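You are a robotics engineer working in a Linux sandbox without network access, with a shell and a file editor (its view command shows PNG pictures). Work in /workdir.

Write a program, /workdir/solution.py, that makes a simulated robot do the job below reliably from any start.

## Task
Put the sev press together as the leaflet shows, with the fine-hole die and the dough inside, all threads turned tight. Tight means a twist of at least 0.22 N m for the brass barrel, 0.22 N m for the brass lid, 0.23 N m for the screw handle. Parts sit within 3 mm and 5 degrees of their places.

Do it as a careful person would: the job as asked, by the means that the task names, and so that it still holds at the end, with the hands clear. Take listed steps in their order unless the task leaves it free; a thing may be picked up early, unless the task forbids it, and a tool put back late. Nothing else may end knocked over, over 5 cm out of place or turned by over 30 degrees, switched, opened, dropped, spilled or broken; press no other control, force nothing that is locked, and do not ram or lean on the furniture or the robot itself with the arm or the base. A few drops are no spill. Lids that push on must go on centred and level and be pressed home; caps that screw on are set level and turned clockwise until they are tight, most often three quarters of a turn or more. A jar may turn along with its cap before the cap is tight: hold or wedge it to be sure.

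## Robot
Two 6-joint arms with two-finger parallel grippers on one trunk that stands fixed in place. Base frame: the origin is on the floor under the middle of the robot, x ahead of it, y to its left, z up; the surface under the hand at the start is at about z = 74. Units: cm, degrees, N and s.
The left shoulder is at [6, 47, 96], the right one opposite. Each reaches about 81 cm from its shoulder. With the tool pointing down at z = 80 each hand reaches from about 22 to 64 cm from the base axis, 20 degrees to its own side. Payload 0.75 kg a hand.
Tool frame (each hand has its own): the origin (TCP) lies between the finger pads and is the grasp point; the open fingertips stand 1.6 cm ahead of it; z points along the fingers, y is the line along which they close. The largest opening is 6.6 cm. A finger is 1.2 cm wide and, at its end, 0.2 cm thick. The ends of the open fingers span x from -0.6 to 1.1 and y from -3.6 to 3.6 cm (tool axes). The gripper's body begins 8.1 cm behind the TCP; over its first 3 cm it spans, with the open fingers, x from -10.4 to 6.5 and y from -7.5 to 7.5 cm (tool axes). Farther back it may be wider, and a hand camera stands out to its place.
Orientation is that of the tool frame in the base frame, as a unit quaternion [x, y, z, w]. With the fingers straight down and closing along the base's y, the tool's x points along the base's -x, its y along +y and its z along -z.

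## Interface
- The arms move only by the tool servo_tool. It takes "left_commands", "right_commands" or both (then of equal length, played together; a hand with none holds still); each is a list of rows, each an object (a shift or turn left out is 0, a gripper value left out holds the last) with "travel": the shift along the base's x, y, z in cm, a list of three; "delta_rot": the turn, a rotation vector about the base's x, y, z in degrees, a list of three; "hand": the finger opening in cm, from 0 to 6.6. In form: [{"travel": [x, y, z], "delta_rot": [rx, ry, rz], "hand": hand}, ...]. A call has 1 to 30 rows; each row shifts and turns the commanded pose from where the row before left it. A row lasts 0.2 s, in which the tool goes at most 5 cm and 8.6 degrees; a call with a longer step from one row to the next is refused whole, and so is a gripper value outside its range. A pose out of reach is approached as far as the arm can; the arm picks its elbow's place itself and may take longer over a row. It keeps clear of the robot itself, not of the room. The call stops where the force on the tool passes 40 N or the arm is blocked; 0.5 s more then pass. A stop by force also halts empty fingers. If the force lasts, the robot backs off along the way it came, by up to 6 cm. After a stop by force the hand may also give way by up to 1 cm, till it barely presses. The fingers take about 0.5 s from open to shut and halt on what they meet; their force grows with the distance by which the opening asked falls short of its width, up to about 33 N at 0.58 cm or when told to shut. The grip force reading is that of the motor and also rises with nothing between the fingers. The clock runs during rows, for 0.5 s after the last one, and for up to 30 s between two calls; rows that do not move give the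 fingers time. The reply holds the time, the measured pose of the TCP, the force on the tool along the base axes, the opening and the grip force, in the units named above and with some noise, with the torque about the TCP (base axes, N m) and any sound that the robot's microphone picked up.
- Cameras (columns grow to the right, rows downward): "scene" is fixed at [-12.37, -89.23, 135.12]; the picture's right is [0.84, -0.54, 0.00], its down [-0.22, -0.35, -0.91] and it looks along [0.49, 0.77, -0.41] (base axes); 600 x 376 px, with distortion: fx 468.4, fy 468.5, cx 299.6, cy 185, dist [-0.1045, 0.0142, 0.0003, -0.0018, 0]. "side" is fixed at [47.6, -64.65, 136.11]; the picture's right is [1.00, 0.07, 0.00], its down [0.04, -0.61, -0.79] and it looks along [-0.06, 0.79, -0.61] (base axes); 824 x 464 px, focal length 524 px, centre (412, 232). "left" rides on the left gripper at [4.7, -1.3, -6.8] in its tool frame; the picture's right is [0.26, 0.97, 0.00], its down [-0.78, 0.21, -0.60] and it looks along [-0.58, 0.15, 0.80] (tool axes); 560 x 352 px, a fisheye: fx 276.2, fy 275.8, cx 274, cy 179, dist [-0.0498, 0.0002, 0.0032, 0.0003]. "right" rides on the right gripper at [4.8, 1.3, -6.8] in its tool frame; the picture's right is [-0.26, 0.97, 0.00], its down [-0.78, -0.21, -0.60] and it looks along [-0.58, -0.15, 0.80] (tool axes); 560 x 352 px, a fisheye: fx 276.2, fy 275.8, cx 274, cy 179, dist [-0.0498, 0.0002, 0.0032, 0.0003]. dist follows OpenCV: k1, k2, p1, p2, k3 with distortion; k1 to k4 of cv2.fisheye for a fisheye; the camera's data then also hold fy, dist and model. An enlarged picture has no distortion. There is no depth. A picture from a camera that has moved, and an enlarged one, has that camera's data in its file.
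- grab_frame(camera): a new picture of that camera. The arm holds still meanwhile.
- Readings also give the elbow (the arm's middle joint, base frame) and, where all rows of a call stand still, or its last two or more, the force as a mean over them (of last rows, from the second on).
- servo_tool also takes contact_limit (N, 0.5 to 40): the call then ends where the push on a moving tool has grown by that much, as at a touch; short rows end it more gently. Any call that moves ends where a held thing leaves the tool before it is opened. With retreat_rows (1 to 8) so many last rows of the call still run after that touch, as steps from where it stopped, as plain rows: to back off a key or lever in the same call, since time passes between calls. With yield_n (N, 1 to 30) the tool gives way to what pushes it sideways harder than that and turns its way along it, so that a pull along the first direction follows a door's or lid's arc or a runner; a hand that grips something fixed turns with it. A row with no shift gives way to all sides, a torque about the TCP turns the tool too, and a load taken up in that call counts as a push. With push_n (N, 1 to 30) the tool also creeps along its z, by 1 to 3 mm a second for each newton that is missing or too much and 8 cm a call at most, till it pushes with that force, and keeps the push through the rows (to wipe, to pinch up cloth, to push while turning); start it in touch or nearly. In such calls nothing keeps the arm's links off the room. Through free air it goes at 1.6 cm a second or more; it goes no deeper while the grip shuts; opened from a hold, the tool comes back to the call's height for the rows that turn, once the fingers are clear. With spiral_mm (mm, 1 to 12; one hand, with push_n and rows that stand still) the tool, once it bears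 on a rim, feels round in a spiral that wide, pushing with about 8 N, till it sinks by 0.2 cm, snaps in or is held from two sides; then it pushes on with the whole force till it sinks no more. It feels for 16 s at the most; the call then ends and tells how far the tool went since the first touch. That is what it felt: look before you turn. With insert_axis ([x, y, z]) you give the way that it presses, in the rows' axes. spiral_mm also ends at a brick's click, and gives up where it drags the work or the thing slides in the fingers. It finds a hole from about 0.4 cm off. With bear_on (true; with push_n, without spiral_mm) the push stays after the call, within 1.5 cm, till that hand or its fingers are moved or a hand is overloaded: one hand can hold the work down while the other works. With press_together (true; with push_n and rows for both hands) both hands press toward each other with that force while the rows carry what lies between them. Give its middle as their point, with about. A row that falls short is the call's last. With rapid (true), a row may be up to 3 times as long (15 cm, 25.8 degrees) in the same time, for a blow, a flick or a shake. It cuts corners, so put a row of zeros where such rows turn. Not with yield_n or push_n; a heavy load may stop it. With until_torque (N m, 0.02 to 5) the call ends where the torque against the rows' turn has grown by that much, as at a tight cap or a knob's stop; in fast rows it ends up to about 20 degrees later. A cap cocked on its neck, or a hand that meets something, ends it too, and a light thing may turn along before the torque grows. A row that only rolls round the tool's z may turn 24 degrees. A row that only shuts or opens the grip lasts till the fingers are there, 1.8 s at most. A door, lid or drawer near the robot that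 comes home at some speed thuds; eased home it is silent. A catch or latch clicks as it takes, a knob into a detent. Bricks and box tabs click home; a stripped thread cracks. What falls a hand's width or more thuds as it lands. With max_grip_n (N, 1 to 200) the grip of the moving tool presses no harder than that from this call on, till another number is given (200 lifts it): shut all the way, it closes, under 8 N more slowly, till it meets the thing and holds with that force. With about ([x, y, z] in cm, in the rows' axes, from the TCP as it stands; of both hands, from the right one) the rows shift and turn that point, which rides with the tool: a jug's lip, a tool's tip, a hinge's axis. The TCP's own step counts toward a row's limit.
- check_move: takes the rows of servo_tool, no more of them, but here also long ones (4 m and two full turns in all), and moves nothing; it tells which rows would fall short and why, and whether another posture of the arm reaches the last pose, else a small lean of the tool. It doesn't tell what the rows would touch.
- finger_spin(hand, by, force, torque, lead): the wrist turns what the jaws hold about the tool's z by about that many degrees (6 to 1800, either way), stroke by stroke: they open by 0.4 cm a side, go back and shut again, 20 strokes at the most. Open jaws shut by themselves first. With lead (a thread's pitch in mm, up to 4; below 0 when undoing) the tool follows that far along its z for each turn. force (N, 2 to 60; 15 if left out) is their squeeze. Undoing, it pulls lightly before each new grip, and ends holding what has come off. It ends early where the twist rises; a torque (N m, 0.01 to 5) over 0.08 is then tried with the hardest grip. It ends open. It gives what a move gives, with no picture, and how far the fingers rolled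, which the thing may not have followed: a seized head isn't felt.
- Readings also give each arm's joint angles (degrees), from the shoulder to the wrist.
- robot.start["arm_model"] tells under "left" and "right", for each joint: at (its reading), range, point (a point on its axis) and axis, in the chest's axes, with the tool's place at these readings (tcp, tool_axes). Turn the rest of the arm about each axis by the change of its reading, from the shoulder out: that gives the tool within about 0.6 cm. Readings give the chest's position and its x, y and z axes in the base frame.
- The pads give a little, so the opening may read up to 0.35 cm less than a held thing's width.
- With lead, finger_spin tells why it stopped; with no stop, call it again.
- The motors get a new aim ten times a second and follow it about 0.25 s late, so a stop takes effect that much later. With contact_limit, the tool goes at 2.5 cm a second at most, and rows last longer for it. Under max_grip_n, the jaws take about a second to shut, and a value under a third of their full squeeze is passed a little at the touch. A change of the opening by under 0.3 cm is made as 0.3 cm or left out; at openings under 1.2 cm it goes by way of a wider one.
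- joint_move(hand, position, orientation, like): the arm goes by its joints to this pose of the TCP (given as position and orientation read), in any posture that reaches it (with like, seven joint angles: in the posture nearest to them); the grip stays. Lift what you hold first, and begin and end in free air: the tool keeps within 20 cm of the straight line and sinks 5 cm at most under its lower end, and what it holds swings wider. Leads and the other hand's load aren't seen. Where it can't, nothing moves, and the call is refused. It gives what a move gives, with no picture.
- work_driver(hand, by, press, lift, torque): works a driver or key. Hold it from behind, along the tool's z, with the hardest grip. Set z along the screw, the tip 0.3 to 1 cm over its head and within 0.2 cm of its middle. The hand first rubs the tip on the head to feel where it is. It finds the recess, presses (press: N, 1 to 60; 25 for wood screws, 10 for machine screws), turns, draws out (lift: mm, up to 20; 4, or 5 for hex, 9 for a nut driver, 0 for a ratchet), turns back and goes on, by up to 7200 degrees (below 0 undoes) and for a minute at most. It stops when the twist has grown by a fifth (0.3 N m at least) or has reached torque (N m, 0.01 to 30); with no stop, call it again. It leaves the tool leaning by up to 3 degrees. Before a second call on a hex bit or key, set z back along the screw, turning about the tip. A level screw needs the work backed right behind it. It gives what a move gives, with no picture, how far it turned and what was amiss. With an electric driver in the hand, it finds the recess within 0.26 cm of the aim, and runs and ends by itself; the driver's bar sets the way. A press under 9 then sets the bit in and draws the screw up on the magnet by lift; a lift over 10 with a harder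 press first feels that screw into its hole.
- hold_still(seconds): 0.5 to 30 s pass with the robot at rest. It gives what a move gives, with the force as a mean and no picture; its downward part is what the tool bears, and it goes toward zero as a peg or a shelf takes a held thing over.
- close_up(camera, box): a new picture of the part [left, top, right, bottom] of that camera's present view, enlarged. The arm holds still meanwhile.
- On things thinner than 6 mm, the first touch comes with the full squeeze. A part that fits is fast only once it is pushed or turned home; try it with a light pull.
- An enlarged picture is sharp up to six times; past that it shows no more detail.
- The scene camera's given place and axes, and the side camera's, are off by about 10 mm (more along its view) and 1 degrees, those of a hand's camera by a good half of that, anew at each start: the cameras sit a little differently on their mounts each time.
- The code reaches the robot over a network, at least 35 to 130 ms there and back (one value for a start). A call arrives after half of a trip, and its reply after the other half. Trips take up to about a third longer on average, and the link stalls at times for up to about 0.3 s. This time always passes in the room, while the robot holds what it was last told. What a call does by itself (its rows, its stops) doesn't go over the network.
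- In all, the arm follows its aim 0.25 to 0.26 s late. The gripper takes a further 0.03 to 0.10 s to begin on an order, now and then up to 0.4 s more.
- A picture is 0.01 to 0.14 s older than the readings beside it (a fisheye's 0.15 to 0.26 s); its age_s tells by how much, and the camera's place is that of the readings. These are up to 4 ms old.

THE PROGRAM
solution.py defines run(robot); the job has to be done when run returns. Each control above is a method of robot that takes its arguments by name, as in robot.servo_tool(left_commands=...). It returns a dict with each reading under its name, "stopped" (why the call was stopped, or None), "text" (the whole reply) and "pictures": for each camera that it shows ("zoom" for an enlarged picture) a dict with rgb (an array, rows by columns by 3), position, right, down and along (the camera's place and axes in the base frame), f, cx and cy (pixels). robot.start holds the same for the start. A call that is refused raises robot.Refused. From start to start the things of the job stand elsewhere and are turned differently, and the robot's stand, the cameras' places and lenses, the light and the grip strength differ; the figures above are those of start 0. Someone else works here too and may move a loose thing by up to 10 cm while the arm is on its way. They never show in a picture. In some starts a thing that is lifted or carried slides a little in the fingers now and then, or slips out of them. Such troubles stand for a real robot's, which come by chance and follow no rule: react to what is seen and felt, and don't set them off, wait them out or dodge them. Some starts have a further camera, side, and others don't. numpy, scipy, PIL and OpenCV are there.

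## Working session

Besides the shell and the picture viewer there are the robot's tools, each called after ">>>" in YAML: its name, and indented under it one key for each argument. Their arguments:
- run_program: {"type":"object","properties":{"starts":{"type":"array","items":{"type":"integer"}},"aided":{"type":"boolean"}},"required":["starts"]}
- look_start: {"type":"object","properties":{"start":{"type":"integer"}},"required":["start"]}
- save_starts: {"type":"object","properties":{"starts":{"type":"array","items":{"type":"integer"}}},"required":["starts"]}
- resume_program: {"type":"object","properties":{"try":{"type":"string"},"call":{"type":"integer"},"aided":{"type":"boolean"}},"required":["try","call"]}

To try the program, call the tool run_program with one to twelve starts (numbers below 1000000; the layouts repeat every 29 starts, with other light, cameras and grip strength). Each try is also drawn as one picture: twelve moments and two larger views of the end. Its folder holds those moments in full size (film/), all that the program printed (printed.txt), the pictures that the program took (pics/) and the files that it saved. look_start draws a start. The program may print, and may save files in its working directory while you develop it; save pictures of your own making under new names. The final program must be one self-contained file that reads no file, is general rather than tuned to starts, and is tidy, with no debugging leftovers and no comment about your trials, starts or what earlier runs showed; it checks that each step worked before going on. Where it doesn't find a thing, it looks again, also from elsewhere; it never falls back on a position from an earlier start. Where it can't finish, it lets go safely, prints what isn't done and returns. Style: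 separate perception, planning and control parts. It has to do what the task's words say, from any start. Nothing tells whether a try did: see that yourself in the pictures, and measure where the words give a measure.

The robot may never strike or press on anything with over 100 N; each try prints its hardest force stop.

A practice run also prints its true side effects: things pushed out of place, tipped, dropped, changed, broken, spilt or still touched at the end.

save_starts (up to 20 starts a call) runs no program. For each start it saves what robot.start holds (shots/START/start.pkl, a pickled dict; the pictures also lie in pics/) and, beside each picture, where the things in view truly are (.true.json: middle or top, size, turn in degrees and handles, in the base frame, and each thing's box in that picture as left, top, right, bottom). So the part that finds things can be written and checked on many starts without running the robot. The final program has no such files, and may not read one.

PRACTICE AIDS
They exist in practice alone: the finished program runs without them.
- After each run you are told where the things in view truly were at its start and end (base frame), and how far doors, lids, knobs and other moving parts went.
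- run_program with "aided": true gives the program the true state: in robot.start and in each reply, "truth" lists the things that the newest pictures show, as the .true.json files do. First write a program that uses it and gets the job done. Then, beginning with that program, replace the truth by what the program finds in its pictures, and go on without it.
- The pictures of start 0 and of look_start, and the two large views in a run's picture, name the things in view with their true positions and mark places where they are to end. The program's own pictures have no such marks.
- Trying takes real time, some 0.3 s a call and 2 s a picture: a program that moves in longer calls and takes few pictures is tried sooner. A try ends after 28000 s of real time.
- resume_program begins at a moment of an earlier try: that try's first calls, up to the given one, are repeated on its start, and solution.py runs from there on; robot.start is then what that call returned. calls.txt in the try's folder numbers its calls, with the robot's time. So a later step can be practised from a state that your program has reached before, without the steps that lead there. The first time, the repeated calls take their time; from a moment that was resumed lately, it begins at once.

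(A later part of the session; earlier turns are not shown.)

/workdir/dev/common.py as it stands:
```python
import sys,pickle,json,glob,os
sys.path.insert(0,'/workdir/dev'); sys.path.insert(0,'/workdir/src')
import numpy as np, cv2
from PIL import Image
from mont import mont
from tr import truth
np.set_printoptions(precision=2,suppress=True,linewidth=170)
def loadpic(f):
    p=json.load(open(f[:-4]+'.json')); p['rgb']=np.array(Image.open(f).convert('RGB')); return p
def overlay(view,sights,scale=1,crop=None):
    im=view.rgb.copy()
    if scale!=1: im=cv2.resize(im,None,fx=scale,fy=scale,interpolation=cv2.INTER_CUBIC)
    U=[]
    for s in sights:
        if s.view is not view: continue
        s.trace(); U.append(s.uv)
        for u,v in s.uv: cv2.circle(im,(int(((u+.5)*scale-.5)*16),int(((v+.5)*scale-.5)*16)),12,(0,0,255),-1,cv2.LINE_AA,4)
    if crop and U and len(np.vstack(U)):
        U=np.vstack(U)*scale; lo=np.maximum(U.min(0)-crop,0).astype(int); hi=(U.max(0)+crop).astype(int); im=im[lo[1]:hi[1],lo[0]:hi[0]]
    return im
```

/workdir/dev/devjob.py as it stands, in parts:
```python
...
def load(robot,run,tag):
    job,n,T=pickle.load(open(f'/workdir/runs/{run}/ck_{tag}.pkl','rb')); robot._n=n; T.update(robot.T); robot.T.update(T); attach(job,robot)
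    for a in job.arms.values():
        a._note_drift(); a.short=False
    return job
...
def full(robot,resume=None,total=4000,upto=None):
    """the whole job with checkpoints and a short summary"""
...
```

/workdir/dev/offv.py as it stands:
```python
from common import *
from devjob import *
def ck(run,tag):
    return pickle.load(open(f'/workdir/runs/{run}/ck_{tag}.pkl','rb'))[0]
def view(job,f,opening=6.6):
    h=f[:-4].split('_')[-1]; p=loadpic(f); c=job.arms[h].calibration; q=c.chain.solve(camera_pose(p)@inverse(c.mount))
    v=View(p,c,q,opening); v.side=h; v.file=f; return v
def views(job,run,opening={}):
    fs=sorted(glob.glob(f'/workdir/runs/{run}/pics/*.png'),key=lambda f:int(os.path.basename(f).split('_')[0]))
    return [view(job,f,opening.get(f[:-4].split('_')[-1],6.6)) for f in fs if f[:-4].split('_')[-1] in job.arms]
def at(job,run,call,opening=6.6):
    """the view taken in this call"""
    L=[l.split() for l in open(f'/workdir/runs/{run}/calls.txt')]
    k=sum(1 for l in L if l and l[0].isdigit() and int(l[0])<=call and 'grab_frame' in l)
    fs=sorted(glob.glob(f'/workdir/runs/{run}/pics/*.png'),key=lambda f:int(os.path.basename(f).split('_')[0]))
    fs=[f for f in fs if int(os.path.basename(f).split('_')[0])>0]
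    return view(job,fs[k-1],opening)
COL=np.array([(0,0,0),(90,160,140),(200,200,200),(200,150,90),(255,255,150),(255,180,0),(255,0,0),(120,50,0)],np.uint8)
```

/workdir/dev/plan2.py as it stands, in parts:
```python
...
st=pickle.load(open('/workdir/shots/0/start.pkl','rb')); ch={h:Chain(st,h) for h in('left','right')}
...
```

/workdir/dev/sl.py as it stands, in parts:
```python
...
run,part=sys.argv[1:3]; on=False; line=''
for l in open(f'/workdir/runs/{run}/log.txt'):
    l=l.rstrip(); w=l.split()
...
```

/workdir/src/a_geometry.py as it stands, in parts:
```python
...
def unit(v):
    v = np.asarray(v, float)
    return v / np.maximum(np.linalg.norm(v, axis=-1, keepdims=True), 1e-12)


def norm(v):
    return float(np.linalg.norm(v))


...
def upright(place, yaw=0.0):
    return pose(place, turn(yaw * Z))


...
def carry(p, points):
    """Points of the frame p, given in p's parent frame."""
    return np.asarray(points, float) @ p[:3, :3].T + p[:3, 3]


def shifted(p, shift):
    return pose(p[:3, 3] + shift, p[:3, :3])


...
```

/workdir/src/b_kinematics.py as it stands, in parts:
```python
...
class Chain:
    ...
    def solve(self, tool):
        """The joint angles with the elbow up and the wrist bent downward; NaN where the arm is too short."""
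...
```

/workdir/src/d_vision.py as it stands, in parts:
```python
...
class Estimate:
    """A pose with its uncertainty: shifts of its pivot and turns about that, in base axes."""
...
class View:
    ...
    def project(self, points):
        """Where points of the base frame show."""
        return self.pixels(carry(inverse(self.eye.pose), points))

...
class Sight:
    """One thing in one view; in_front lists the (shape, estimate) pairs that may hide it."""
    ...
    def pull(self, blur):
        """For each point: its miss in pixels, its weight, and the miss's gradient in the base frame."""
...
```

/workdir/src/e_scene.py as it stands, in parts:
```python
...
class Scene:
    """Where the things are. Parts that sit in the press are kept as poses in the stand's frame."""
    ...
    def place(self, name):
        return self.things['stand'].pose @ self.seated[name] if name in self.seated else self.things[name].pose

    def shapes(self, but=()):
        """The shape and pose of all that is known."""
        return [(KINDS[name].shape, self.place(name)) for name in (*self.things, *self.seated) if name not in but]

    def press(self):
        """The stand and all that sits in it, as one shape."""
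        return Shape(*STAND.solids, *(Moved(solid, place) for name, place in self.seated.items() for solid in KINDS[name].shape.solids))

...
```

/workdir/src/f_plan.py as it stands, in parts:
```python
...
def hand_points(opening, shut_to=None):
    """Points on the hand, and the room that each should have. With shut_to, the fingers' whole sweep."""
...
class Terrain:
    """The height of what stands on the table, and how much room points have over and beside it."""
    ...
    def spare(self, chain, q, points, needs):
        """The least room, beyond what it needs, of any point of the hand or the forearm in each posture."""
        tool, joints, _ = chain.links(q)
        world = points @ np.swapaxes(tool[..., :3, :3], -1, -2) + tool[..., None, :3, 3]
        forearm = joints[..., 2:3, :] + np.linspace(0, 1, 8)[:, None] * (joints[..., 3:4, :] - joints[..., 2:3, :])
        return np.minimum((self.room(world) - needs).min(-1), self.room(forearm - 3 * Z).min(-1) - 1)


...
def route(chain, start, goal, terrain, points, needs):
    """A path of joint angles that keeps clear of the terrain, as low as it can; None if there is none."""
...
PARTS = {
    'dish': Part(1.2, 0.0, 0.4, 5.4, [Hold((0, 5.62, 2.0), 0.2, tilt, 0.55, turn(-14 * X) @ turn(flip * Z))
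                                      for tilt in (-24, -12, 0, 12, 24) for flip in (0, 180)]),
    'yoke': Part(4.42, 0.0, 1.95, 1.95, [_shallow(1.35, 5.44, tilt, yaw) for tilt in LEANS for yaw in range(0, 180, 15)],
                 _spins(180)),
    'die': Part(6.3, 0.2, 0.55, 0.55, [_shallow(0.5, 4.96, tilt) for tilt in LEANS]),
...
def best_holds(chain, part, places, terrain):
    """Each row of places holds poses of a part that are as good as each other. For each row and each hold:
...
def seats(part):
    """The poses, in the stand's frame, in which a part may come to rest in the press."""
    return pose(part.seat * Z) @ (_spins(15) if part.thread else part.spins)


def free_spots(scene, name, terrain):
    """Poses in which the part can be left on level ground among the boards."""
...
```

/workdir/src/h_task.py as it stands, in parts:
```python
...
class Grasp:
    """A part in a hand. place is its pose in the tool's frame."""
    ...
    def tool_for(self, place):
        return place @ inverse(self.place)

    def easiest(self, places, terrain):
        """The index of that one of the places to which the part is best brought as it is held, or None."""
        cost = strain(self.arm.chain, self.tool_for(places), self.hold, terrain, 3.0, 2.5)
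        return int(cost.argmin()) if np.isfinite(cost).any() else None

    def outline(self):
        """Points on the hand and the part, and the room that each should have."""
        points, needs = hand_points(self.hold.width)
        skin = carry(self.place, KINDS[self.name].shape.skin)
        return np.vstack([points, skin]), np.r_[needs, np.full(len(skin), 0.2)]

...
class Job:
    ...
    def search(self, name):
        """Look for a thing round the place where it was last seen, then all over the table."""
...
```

```bash
cd /workdir
cat dev/plan2.py dev/plan1.py; cat > dev/t1.py <<'E'
from offv import *
for s in (0,2,9,25):
    job=ck(f'032_start{s}','handle'); sc=job.scene; part=PARTS['handle']; ter=Terrain(sc.shapes(['handle'])); p=sc.place('handle'); st=sc.place('stand')
    print(s,'handle tip',p[:3,3],'axis',p[:3,2],'bar',p[:3,0],'stand',st[:3,3])
    for side,c in job.chains.items():
        pk=best_holds(c,part,(p@part.spins)[None],ter)[0][0]; pk0=best_holds(c,part,(p@part.spins)[None],Terrain([]))[0][0]; fn=best_holds(c,part,(shifted(st,.15*Z)@seats(part))[None],ter)[0][0]
        f=lambda a:' '.join('-' if np.isinf(x) else f'{x:.1f}' for x in a[8:16])
        print('  ',side,'pick',f(pk),'| bare',f(pk0),'| final',f(fn))
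    print('   spots',len(free_spots(sc,'handle',ter)))
E
timeout 300 python dev/t1.py
```

```text
from plan1 import *
st=pickle.load(open('/workdir/shots/0/start.pkl','rb')); ch={h:Chain(st,h) for h in('left','right')}
for s in map(int,sys.argv[1:]):
    sc=true_scene(s); out=[]; t0=time.time()
    for n,part in PARTS.items():
        o=n[:3]; side='right'
        for k in range(4):
            m=plan_move(ch,sc,n)
            if m is None: o+=' NONE'; break
            o+=f" {m.side[0]}{m.hold.tilt}"; side=m.side
            if m.spot is None: o+=f" {m.cost:.0f}"; break
            o+='>'+('U' if m.spot[2,2]>.9 else 'L'); sc.things[n]=Estimate(m.spot)
        del sc.things[n]; sc.seated[n]=pose(part.seat*Z)
        if part.thread:
            L=[]; tot=0
            while tot<part.thread.turns*360 and len(L)<40:
                r=plan_stroke(ch,sc,n,side)
                if r is None: L.append('NONE'); break
                m,arc=r; side=m.side; tot+=arc; L.append(f'{side[0]}{m.hold.tilt}:{arc}'); sc.seated[n]=sc.seated[n]@upright((0,0,0),-arc)
                if n!='handle': break
            o+=' ('+' '.join(L[-2:])+(f' x{len(L)}' if n=='handle' else '')+')'
        out.append(o)
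    print(s,*out,round(time.time()-t0),sep='|',flush=True)
"""offline: direct plans on all layouts from truth"""
from sv import *
from f_plan import *
import time
N={'stand':'press stand','die board':'die board','barrel board':'barrel board','dish':'catch dish','yoke':'brass yoke','die':'fine-hole die','barrel':'brass barrel','dough':'dough roll','piston':'brass piston','lid':'brass lid','handle':'screw handle','star die':'star die'}
def true_scene(s):
    T=truth(s); sc=Scene()
    for n,m in N.items():
        t=T[m]; c=np.array(t['centre'])
        if t['tilt']<45: p=upright(c-t['size'][2]/2*Z+(.3*Z if t['tilt'] else 0),t['yaw'])
        else: p=pose(c,turn(t['yaw']*Z)@turn(t['tilt']*X))@pose(-t['size'][2]/2*Z)
        sc.things[n]=Estimate(p)
    S=sc.place('stand')[:3,3]
    L=tpose(T['leaflet']) if 'leaflet' in T else upright(S+[28,0,0],-90)
    sc.things['leaflet']=Estimate(L@pose((0,-9.6,0))@KINDS['leaflet'].rests[0][0]); return sc
if __name__=='__main__':
  st=pickle.load(open('/workdir/shots/0/start.pkl','rb')); ch={h:Chain(st,h) for h in('left','right')}
  for s in range(29):
    sc=true_scene(s); out=[]; t0=time.time()
    for n,part in PARTS.items():
        T=Terrain(sc.shapes([n])); goal=[sc.place('stand')@upright(part.seat*Z,y) for y in (range(0,180,15) if n=='handle' else [0])]; best=(np.inf,); pk=pl=''
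        for h in ch:
            a=best_holds(ch[h],part,[sc.place(n)],T)[0][0]; b=best_holds(ch[h],part,goal,T,part.entry if n in('dough','piston','handle') else .2)[0].min(0)
            c=a+b+[x.dislike for x in part.holds]; pk+=h[0]*bool(np.isfinite(a).any()); pl+=h[0]*bool(np.isfinite(b).any())
            if c.min()<best[0]: best=(c.min(),h[0],part.holds[c.argmin()].tilt)
        out.append(f"{n} {best[1]}{best[2]} {best[0]:.1f}" if len(best)>1 else f"{n.upper()} {pk}>{pl}")
        del sc.things[n]; sc.seated[n]=pose(part.seat*Z)
    print(s,*out,round(time.time()-t0),sep=' | ')
0 handle tip [ 59.15 -10.23  74.15] axis [-0.25 -0.95  0.17] bar [ 0.95 -0.27 -0.14] stand [45.72 11.84 74.09]
   left pick - - - - - - - - | bare - - - - - - - - | final 0.5 0.6 0.8 1.0 - 0.6 0.8 0.9
   right pick - - - - - - - - | bare - - - - - - - - | final 0.5 0.8 1.1 1.6 - 0.8 1.1 1.5
   spots 54
2 handle tip [ 42.81 -18.07  75.45] axis [-0.11  0.98  0.13] bar [-0.99 -0.11  0.  ] stand [40.46 -1.33 74.03]
   left pick - - - - - - - - | bare - - - - - - - - | final 0.5 0.7 0.9 1.1 - 0.7 0.9 1.1
   right pick - - 0.4 0.2 0.3 - - - | bare 0.8 0.4 0.2 0.2 0.3 0.4 0.2 0.2 | final 0.5 0.7 0.8 1.1 - 0.7 0.8 1.0
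   spots 55
9 handle tip [ 22.83 -14.8   74.49] axis [ 0.11 -0.99  0.13] bar [0.98 0.13 0.16] stand [42.4  -2.38 74.23]
   left pick - - - - - - - - | bare - - - - - - - - | final 0.5 0.7 0.9 1.2 - 0.7 0.9 1.1
   right pick - - - - - - - - | bare - - - - - - - - | final 0.5 0.7 0.8 1.1 - 0.7 0.8 1.0
   spots 58
25 handle tip [48.43  2.05 75.05] axis [ 0.7  -0.71  0.02] bar [ 0.71  0.7  -0.01] stand [41.01  1.95 74.05]
   left pick - - - - - - - - | bare - - - - - - - - | final 0.5 0.7 0.8 1.1 - 0.7 0.8 1.0
   right pick - - - - - - - - | bare - - - - - - - - | final 0.5 0.7 0.9 1.2 - 0.7 0.9 1.1
   spots 39
```

```bash
cd /workdir; cat > dev/dims.py <<'E'
"""refit edges' (r,z) on inspect views of the assembled press"""
from offv import *
import re
ORDER=list(PARTS); ZT={'dish':1.2,'yoke':4.4,'die':6.3,'barrel':5.65,'dough':6.5,'piston':12.1,'lid':13.22,'handle':15.65}
def collect(runs):
    D=[]
    for run in runs:
        for l in open(f'/workdir/runs/{run}/log.txt'):
            w=l.split()
            if len(w)>1 and w[1]=='inspect':
                m=re.search(r'(\w+) at \[([^\]]*)\].*err \[([^\]]*)\] truetilt (\d+)',l); n=m[1]
                if n=='handle' or int(m[4]): continue
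                true=np.array(m[2].split(),float)-np.array(m[3].split(),float)
                nxt=ORDER[ORDER.index(n)+1]
                if not os.path.exists(f'/workdir/runs/{run}/ck_{nxt}.pkl'): continue
                job,_,T=pickle.load(open(f'/workdir/runs/{run}/ck_{nxt}.pkl','rb')); sc=job.scene
                z={k:ZT[k] for k in sc.seated}
                if 'barrel' in z and n!='barrel' and T['brass barrel']['centre'][2]>83.95: continue
                if n in('barrel','lid'):
                    zz=true[2]-np.ptp(KINDS[n].shape.corners[:,2])/2
                    if zz>ZT[n]+.35: z[n]=PARTS[n].seat
                    elif zz>ZT[n]+.05: continue
                D.append((n,at(job,run,int(w[0])),sc.place('stand'),z))
    return D
def groups(shape,pts):
    """(solid, kind, index) of each point"""
    out=[None]*len(pts); best=np.full(len(pts),.02)
    for si,s in enumerate(shape.solids):
        lo=s.solid if isinstance(s,Moved) else s; P=carry(s.back,pts) if isinstance(s,Moved) else pts
        if not isinstance(lo,Lathe): continue
        rz=np.c_[np.hypot(P[:,0],P[:,1]),P[:,2]]
        for k in lo.rims:
            for i in np.flatnonzero(norm(rz-lo.profile[k],axis=1)<1e-4): out[i]=(si,'rim',k)
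        for k,(a,b) in enumerate(zip(lo.profile,lo.profile[1:])):
            if b[1]-a[1]<.3: continue
            t=(rz[:,1]-a[1])/(b[1]-a[1])
            for i in np.flatnonzero((t>1e-3)&(t<.999)&(abs(a[0]+t*(b[0]-a[0])-rz[:,0])<1e-4)): out[i]=out[i] or (si,'side',k)
    return out
if __name__=='__main__':
    D=collect(sys.argv[1:]); print(len(D),'views'); acc={}; eyes=[]
    for n,v,st,z in D:
        sc=Scene(); sc.things['stand']=Estimate(st); sc.seated={k:upright(h*Z) for k,h in z.items()}
        e=Estimate(st,[.4,.4,.25,.4,.4,1.5],8*Z); S=Sight(v,sc.press(),e); fit([S],12); sc.things['stand']=e; eyes.append(e.offset)
        if S.agreement<.45: continue
        for k in('stand',*z):
            P=sc.place(k); s=Sight(v,KINDS[k].shape,Estimate(P),[(sc.press(),Estimate(e.pose))]); s.search(3)
            if not len(s.points): continue
            world,miss,w,g=s.pull(1.3); s.pull(.8)
            uv=v.project(world); ch=(s.strength*np.exp(-.5*(s.found/.8)**2)).max(1)
            for i,key in enumerate(groups(KINDS[k].shape,s.points)):
                if key is None: acc.setdefault((k,0,'box',0),[]).append((0,0,0,0,ch[i])); continue
                so=KINDS[k].shape.solids[key[0]]; c=carry(P,so.place[:3,3]) if isinstance(so,Moved) else P[:3,3]
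                rad=unit((world[i]-c)*[1,1,0]); acc.setdefault((k,*key),[]).append((g[i]@rad,g[i,2],miss[i],w[i],ch[i]))
    print('stand offsets',np.mean(eyes,0),np.std(eyes,0)); last=None
    for key in sorted(acc,key=lambda k:(['stand',*ORDER].index(k[0]),k[1:])):
        A=np.array(acc[key])
        if len(A)<60: continue
        if key[0]!=last: print('\n'+key[0],end=': '); last=key[0]
        if key[2]=='box': print(f'box s{A[:,4].mean():.2f}',end='; '); continue
        so=KINDS[key[0]].shape.solids[key[1]]; so=getattr(so,'solid',so)
        J=A[:,:2]*np.sqrt(A[:,3:4]); x=np.linalg.solve(J.T@J+np.eye(2)*400,J.T@(A[:,2]*np.sqrt(A[:,3])))
        print(f'{key[2][0]}{key[3]}({so.profile[key[3]][0]:g},{so.profile[key[3]][1]:g}) {x[0]:+.2f} {x[1]:+.2f} s{A[:,4].mean():.2f} n{len(A)//100}',end='; ')
E
timeout 550 python dev/dims.py 032_start{0,2,9,14,19,25}
```

```text
61 viewsTraceback (most recent call last):
  File "/workdir/dev/dims.py", line 50, in <module>
    for i,key in enumerate(groups(KINDS[k].shape,s.points)):
                           ~~~~~~^^^^^^^^^^^^^^^^^^^^^^^^^
  File "/workdir/dev/dims.py", line 33, in groups
    for i in np.flatnonzero(norm(rz-lo.profile[k],axis=1)<1e-4): out[i]=(si,'rim',k)
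                            ~~~~^^^^^^^^^^^^^^^^^^^^^^^^^
TypeError: norm() got an unexpected keyword argument 'axis'
```

```bash
cd /workdir; sed -i 's/norm(rz-lo.profile\[k\],axis=1)/np.linalg.norm(rz-lo.profile[k],axis=1)/' dev/dims.py; timeout 550 python dev/dims.py 032_start{0,2,9,14,19,25}
```

```text
61 views
stand offsets [-0.01 -0.02  0.05 -0.02 -0.05  0.04] [0.09 0.09 0.09 0.17 0.17 0.17]

stand: box s0.76; r1(0.88,4.45) +0.03 -0.02 s0.71 n0; s0(0.88,1) -0.02 +0.00 s0.53 n2; s2(0.37,4.45) -0.01 +0.00 s0.70 n2; s3(0.37,6.1) +0.04 +0.02 s0.49 n1; r1(0.88,4.45) +0.01 +0.03 s0.55 n0; s0(0.88,1) -0.02 +0.00 s0.37 n2; s2(0.37,4.45) -0.01 -0.00 s0.47 n2; s3(0.37,6.1) +0.03 +0.01 s0.56 n1; 
dish: r3(5.52,1.17) -0.03 +0.01 s0.44 n3; r4(5.9,2.7) +0.02 -0.04 s0.58 n38; r5(5.7,2.7) -0.02 +0.03 s0.50 n36; r7(4.05,0.85) +0.02 -0.07 s0.57 n18; s3(5.52,1.17) +0.01 -0.00 s0.61 n1; 
yoke: box s0.64; r0(2,0) +0.03 +0.05 s0.56 n1; r1(3.6,0) -0.05 -0.10 s0.67 n9; r2(3.6,1.2) -0.01 -0.03 s0.59 n23; r3(2.72,1.2) -0.00 -0.08 s0.49 n4; r4(2.72,2.4) -0.03 -0.02 s0.58 n11; r7(2,1.85) +0.02 +0.03 s0.78 n2; s1(3.6,0) -0.00 -0.00 s0.64 n2; s3(2.72,1.2) -0.02 -0.00 s0.55 n1; r0(0.43,1) -0.05 +0.13 s0.41 n3; r0(0.43,1) -0.03 +0.12 s0.40 n3; 
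die: r2(2.48,1.4) -0.01 -0.05 s0.44 n9; r3(2.3,1.35) +0.01 -0.06 s0.48 n8; s1(2.48,0) -0.00 -0.00 s0.62 n1; 
barrel: r1(3.17,0) -0.05 -0.11 s0.49 n6; r2(3.17,1.2) +0.03 -0.02 s0.65 n8; r3(2.74,1.2) +0.01 +0.30 s0.52 n5; r4(2.74,8.6) -0.03 -0.02 s0.41 n9; r5(2.56,8.6) +0.02 -0.06 s0.48 n9; s1(3.17,0) +0.02 +0.00 s0.74 n1; s3(2.74,1.2) +0.02 -0.01 s0.52 n9; 
piston: r2(2.48,0.8) +0.01 +0.06 s0.65 n0; 
lid: r1(3.17,0) -0.02 -0.06 s0.39 n2; r2(3.17,1.35) -0.01 -0.01 s0.64 n5; r3(1.47,1.35) -0.00 +0.04 s0.66 n1; r4(1.47,4) -0.00 -0.03 s0.52 n2; r6(0.5,3.8) -0.00 +0.00 s0.76 n1; s1(3.17,0) -0.02 +0.00 s0.61 n0; s3(1.47,1.35) -0.00 +0.00 s0.53 n1; 
```

```bash
cd /workdir; for a in "032_start14 die" "032_start19 die" "032_start25 die" "032_start19 piston" "032_start25 piston" "032_start2 handle" "032_start25 handle"; do python dev/sl.py $a | grep -v -E "no way to take|^[0-9]+ search|insp" | cut -c1-420 | head -9; done; grep -h -B3 "was stopped on its way" runs/032_start14/log.txt | cut -c1-200
```

```text
CK die call 192 t 323.6
192 move side=right tilt=36 hop=False cost=2.78 197c0.61 e[0.08 0.03 -0.54] t10/0 199c0.56 e[0.16 0.06 -0.41] t10/0 g4.90 206h0.51
206 PRINT Trying again: the die can not be put in as it is held. 209h0.50 212h0.56 put-0.14
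226 move side=right tilt=0 hop=False cost=1.30 229c0.64 e[-0.02 -0.09 -0.07] t0/0 232c0.00 e[-1.72 -5.89 -0.07] t0/0 g0.00
236 PRINT Trying again: the die is not in the fingers.
252 move side=right tilt=12 hop=False cost=1.40 255c0.71 e[0.01 -0.02 -0.09] t0/0 259c0.68 e[0.01 -0.09 -0.03] t0/0 g4.83 266h0.60 275h0.70 p0.62 e[0.01 0.08 -0.09] t4/3 279h0.68 p0.60 e[0.02 0.05 -0.14] t3/2 283h0.71 p0.61 e[0.01 0.05 -0.24] t1/1 low0.43 wig-0.14

CK die call 200 t 291.5
200 move side=left tilt=36 hop=False cost=2.42 203c0.45 e[-0.02 -0.01 -0.25] t21/20 205c0.24 e[-0.02 -0.01 -0.25] t21/20 g4.87 210h0.76
210 PRINT Trying again: the die can not be put in as it is held. 213h0.75
213 PRINT Also, the die can not be put down there.
247 move side=left tilt=48 hop=False cost=3.46 250c0.61 e[-0.07 0.33 -0.2] t17/17 253c0.42 e[-0.06 0.34 -0.21] t17/17 g4.90 257h0.77 265h0.77 p0.64 e[-0.03 0.18 -0.16] t0/1 270h0.76 p0.62 e[-0.17 0.07 -0.1] t1/1 273h0.77 p0.59 e[-0.02 0.01 -0.06] t1/1 low0.26
290 PRINT Trying again: the die is not in its place.
300 move side=left tilt=36 hop=False cost=5.46 304c0.38 e[0.03 0.51 0.49] t4/0 311c0.42 e[0.08 0.52 0.45] t3/0 g4.78 316h0.64 320h0.76 p0.57 e[-0.07 0.05 -0.07] t1/5 323h0.70 p0.45 e[-0.08 0.05 -0.16] t1/5 328h0.70 p0.55 e[0.1 -0.06 0.05] t1/5 low0.00
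345 PRINT Trying again: the die is not in its place.

CK die call 149 t 263.2
149 move side=left tilt=12 hop=False cost=1.61 152c0.77 e[-0.28 0.26 -0.33] t22/21 154c0.71 e[-0.32 0.14 -0.08] t21/21 g4.98 159h0.65
159 PRINT Trying again: the die can not be put in as it is held. 162h0.71
162 PRINT Also, the die can not be put down there.
177 move side=left tilt=24 hop=False cost=1.54 180c0.62 e[-0.24 -0.06 -0.06] t18/19 183c0.68 e[-0.27 -0.07 0.] t16/19 g4.93 191h0.75 196h0.59 p0.58 e[-0.18 0.09 -0.25] t5/5 199h0.60 p0.58 e[-0.05 0.01 -0.03] t3/7 201h0.59 p0.53 e[-0.05 0.05 -0.05] t0/10 low0.21

CK piston call 809 t 1196.7
809 move side=right tilt=36 hop=False cost=1.90 813c0.70 e[-0.04 -0.02 -0.01] t0/0 818c0.00 e[-6.14 2.78 -0.01] t0/0 g0.00
824 PRINT Trying again: the piston is not in the fingers.
840 move side=right tilt=-30 hop=False cost=2.99 843c0.55 e[0.16 -0.06 -0.05] t0/0 846c0.55 e[0.13 -0.09 -0.] t0/0 g1.30 852h0.53 !reach 862h0.59 p0.39 e[-0.08 -0.02 0.19] t0/0 871h0.60 p0.44 e[-0.06 -0.02 0.25] t1/0 875h0.55 p0.44 e[-0.07 0.05 0.25] t0/1 low1.07 wig0.27

CK piston call 499 t 833.9
499 move side=right tilt=12 hop=False cost=0.70 504c0.73 e[-0.12 -0.06 -0.13] t0/0 508c0.70 e[-0.11 -0.1 -0.07] t0/0 g1.31 !4 ['stopped in row 5 (right hand): the held thing left the t
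514 PRINT Trying again: the piston left the fingers.
532 move side=right tilt=-15 hop=False cost=0.93 535c0.68 e[0.05 -0.24 -0.09] t0/0 538c0.65 e[0.05 -0.24 -0.06] t0/0 g1.33 !1 ['stopped in row 5 (right hand): the held thing left the t
541 PRINT Trying again: the piston left the fingers.
559 move side=right tilt=24 hop=False cost=1.09 563c0.74 e[0.07 -0.26 -0.07] t0/0 567c0.67 e[0.04 -0.25 -0.02] t0/0 g1.31 572h0.74 577h0.67 p0.73 e[0.03 -0.08 0.73] t2/2 583h0.75 p0.71 e[0.05 -0.19 0.57] t1/2 586h0.80 p0.73 e[0.01 0.03 0.78] t2/1 low0.87

CK handle call 721 t 1181.7
721 move side=right tilt=78 hop=False cost=3.46 724c0.26 e[-0.59 1.11 0.53] t82/93
724 PRINT Trying again: the handle is not where it was.
740 move side=right tilt=90 hop=False cost=4.21 743c0.67 e[-0.18 0.02 -0.11] t94/93 750c0.60 e[-0.17 0.02 -0.14] t94/93 g0.88 758h0.76
758 PRINT Trying again: the right arm found no way. 761h0.76
761 PRINT Also, the handle can not be put down there.
852 PRINT Giving up: the handle could not be fitted.
853 PRINT Not done: handle.

CK handle call 875 t 1413.6
890 move side=right tilt=-78 hop=False cost=9.20 894c0.61 e[-0.09 -0.08 0.] t90/90 898c0.75 e[-0.11 -0.07 -0.01] t90/90 g0.90 905h0.63
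905 PRINT Trying again: the right arm found no way. 908h0.66
908 PRINT Also, the handle can not be put down there.
1002 PRINT Giving up: the handle could not be fitted.
1003 PRINT Not done: handle.
569 gripped opening=1.31 width=1.38
571 held score=0.70 piston at [ -2.8  -18.89   5.67] tilt 1.0 | err [0.1  0.01 0.17] truetilt 0 inhand [ 0.05 -0.05  0.04] [0.73 0.36 0.28]
   TEXT 572 ['stopped in row 10 (right hand): the held thing left the tool; the commanded pose is now the measured one']
572 PRINT Trying again: the right arm was stopped on its way.
--
827 gripped opening=0.89 width=0.90
829 held score=0.59 handle at [-13.82  -4.49   3.8 ] tilt 90.4 | err [-0.02  0.11 -0.1 ] truetilt 90 yawerr 0.4 inhand [ 0.09 -0.05  0.03] [-3.54  1.08 -0.2 ]
   TEXT 830 ['stopped in row 4 (right hand): the held thing left the tool; the commanded pose is now the measured one']
830 PRINT Trying again: the right arm was stopped on its way.
```

```bash
cd /workdir
cat > dev/t1.py <<'E'
from offv import *
for s,tilt in ((2,90),(25,-78)):
    job=ck(f'032_start{s}','handle'); sc=job.scene; part=PARTS['handle']; ter=Terrain(sc.shapes(['handle'])); st=sc.place('stand'); arm=job.arms['right']; c=arm.chain
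    hold=[h for h in part.holds if h.tilt==tilt][1]; g=Grasp(arm,'handle',hold)
    T=(sc.place('handle')@part.spins)@hold.tool; T=T[T[:,2,2].argmin()]; q0=c.solve(shifted(T,3*Z))
    o=seats(part); i=g.easiest(shifted(st,.15*Z)@o,ter); G=g.tool_for(shifted(st@o[i],2.55*Z)); q1=c.solve(G); print(s,q0,q1,G[:3,3],G[:3,2])
    path=np.linspace(q0,q1,12); print(ter.spare(c,path,*g.outline())); print(route(c,q0,q1,ter,*g.outline()) is None)
    for by in (8,22): print(ter.spare(c,path-by*np.eye(6)[1],*g.outline()))
    g.hold=hold
    print(ter.spare(c,np.array([q1]),*hand_points(.9)), ter.spare(c,np.array([q1]),carry(g.place,HANDLE.skin),0.2))
E
timeout 300 python dev/t1.py
```

```text
2 [ 38.84  36.03  88.38   8.14  51.94 117.46] [  72.95   37.88   92.72 -104.75   73.46  -47.31] [39.36 -1.4  96.48] [1.   0.09 0.  ]
[-0.2   0.05 -0.2   0.8  -0.    0.   -3.01 -4.29 -0.5   0.01  0.55  1.57]
False
[2.   2.   2.   2.   2.   1.   1.76 1.76 2.   2.   2.   2.  ]
[2. 2. 2. 2. 2. 2. 2. 2. 2. 2. 2. 2.]
[2.] [1.57]
25 [42.06   nan   nan   nan   nan   nan] [  35.85   38.47   80.23   89.2    65.76 -116.2 ] [41.29  0.98 97.22] [-0.25  0.95 -0.21]/workdir/src/f_plan.py:53: RuntimeWarning: invalid value encountered in cast
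  return np.clip(np.round((points[..., :2] - self.CORNER) / self.CELL), 0, np.array(self.CELLS) - 1).astype(int)
Traceback (most recent call last):
  File "/workdir/dev/t1.py", line 7, in <module>
    path=np.linspace(q0,q1,12); print(ter.spare(c,path,*g.outline())); print(route(c,q0,q1,ter,*g.outline()) is None)
                                      ~~~~~~~~~^^^^^^^^^^^^^^^^^^^^^
  File "/workdir/src/f_plan.py", line 68, in spare
    return np.minimum((self.room(world) - needs).min(-1), self.room(forearm - 3 * Z).min(-1) - 1)
                       ~~~~~~~~~^^^^^^^
  File "/workdir/src/f_plan.py", line 61, in room
    return np.minimum(points[..., 2:].astype(np.float32) - self.grown[cells[..., 0], cells[..., 1]], self.ROOMS).max(-1)
                                                           ~~~~~~~~~~^^^^^^^^^^^^^^^^^^^^^^^^^^^^^^
IndexError: index -9223372036854775808 is out of bounds for axis 0 with size 400
```

```bash
cd /workdir && ls -la . src dev && wc -l src/*.py
```

```text
.:
total 44
drwxr-xr-x  8 agent agent 4096 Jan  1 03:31 .
drwxr-xr-x 22 root  root  4096 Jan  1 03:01 ..
drwxr-xr-x  3 agent agent 4096 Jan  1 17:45 dev
drwxr-xr-x  2 agent agent 4096 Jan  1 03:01 pics
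drwxr-xr-x 55 agent agent 4096 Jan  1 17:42 runs
drwxr-xr-x 31 agent agent 4096 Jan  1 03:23 shots
-rw-r--r--  1 agent agent 1373 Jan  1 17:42 solution.py
drwxr-xr-x  3 agent agent 4096 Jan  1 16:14 src
drwxr-xr-x  3 agent agent 4096 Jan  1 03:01 start0

dev:
total 240
drwxr-xr-x 3 agent agent  4096 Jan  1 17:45 .
drwxr-xr-x 8 agent agent  4096 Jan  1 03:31 ..
drwxr-xr-x 2 agent agent  4096 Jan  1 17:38 __pycache__
-rw-r--r-- 1 agent agent   595 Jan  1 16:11 arc1.py
-rw-r--r-- 1 agent agent  1840 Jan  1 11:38 basic.py
-rw-r--r-- 1 agent agent  2545 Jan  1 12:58 cal1.py
-rw-r--r-- 1 agent agent 30900 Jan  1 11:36 cal_22.pkl
-rw-r--r-- 1 agent agent 23856 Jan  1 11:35 cal_4.pkl
-rw-r--r-- 1 agent agent 23856 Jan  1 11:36 cal_6.pkl
-rw-r--r-- 1 agent agent  2466 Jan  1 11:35 calfit.py
-rw-r--r-- 1 agent agent  2586 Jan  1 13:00 col.py
-rw-r--r-- 1 agent agent   938 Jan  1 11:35 common.py
-rw-r--r-- 1 agent agent  1390 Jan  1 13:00 det1.py
-rw-r--r-- 1 agent agent  1053 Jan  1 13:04 det2.py
-rw-r--r-- 1 agent agent  4699 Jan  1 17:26 devjob.py
-rw-r--r-- 1 agent agent  1009 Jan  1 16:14 devkit.py
-rw-r--r-- 1 agent agent  3863 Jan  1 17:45 dims.py
-rw-r--r-- 1 agent agent  2276 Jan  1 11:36 errfit.py
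-rw-r--r-- 1 agent agent  1215 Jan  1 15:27 fing.py
-rw-r--r-- 1 agent agent   421 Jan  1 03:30 geo_view.py
-rw-r--r-- 1 agent agent  4289 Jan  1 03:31 geofit.py
-rw-r--r-- 1 agent agent  3498 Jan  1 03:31 geofit2.py
-rw-r--r-- 1 agent agent   905 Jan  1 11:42 gv.py
-rw-r--r-- 1 agent agent  1811 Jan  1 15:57 hf.py
-rw-r--r-- 1 agent agent   984 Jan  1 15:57 hf2.py
-rw-r--r-- 1 agent agent  1384 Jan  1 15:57 hf3.py
-rw-r--r-- 1 agent agent   366 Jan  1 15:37 hl.py
-rw-r--r-- 1 agent agent   717 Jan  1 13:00 leaf.py
-rw-r--r-- 1 agent agent   760 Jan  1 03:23 mont.py
-rw-r--r-- 1 agent agent  1157 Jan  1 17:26 offv.py
-rw-r--r-- 1 agent agent  2464 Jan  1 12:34 old_kin.py
-rw-r--r-- 1 agent agent   720 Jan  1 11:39 ortho.py
-rw-r--r-- 1 agent agent  1876 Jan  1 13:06 plan1.py
-rw-r--r-- 1 agent agent  1163 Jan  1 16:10 plan2.py
-rw-r--r-- 1 agent agent   631 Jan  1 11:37 reach.py
-rw-r--r-- 1 agent agent  1789 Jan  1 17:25 sagfit.py
-rw-r--r-- 1 agent agent  1462 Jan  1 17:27 sl.py
-rw-r--r-- 1 agent agent   844 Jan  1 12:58 sv.py
-rw-r--r-- 1 agent agent   867 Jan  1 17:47 t1.py
-rw-r--r-- 1 agent agent   570 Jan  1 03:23 tr.py
-rw-r--r-- 1 agent agent   940 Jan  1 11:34 watchdog.py

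src:
total 132
drwxr-xr-x 3 agent agent  4096 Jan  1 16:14 .
drwxr-xr-x 8 agent agent  4096 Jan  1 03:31 ..
drwxr-xr-x 2 agent agent  4096 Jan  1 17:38 __pycache__
-rw-r--r-- 1 agent agent  8860 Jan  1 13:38 a_geometry.py
-rw-r--r-- 1 agent agent  4332 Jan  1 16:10 b_kinematics.py
-rw-r--r-- 1 agent agent  4365 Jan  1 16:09 c_models.py
-rw-r--r-- 1 agent agent 13574 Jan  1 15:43 d_vision.py
-rw-r--r-- 1 agent agent 19276 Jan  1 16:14 e_scene.py
-rw-r--r-- 1 agent agent 15823 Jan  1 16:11 f_plan.py
-rw-r--r-- 1 agent agent  9151 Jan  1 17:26 g_control.py
-rw-r--r-- 1 agent agent 25163 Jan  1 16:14 h_task.py
   230 src/a_geometry.py
    79 src/b_kinematics.py
    83 src/c_models.py
   256 src/d_vision.py
   343 src/e_scene.py
   288 src/f_plan.py
   170 src/g_control.py
   512 src/h_task.py
  1961 total
```

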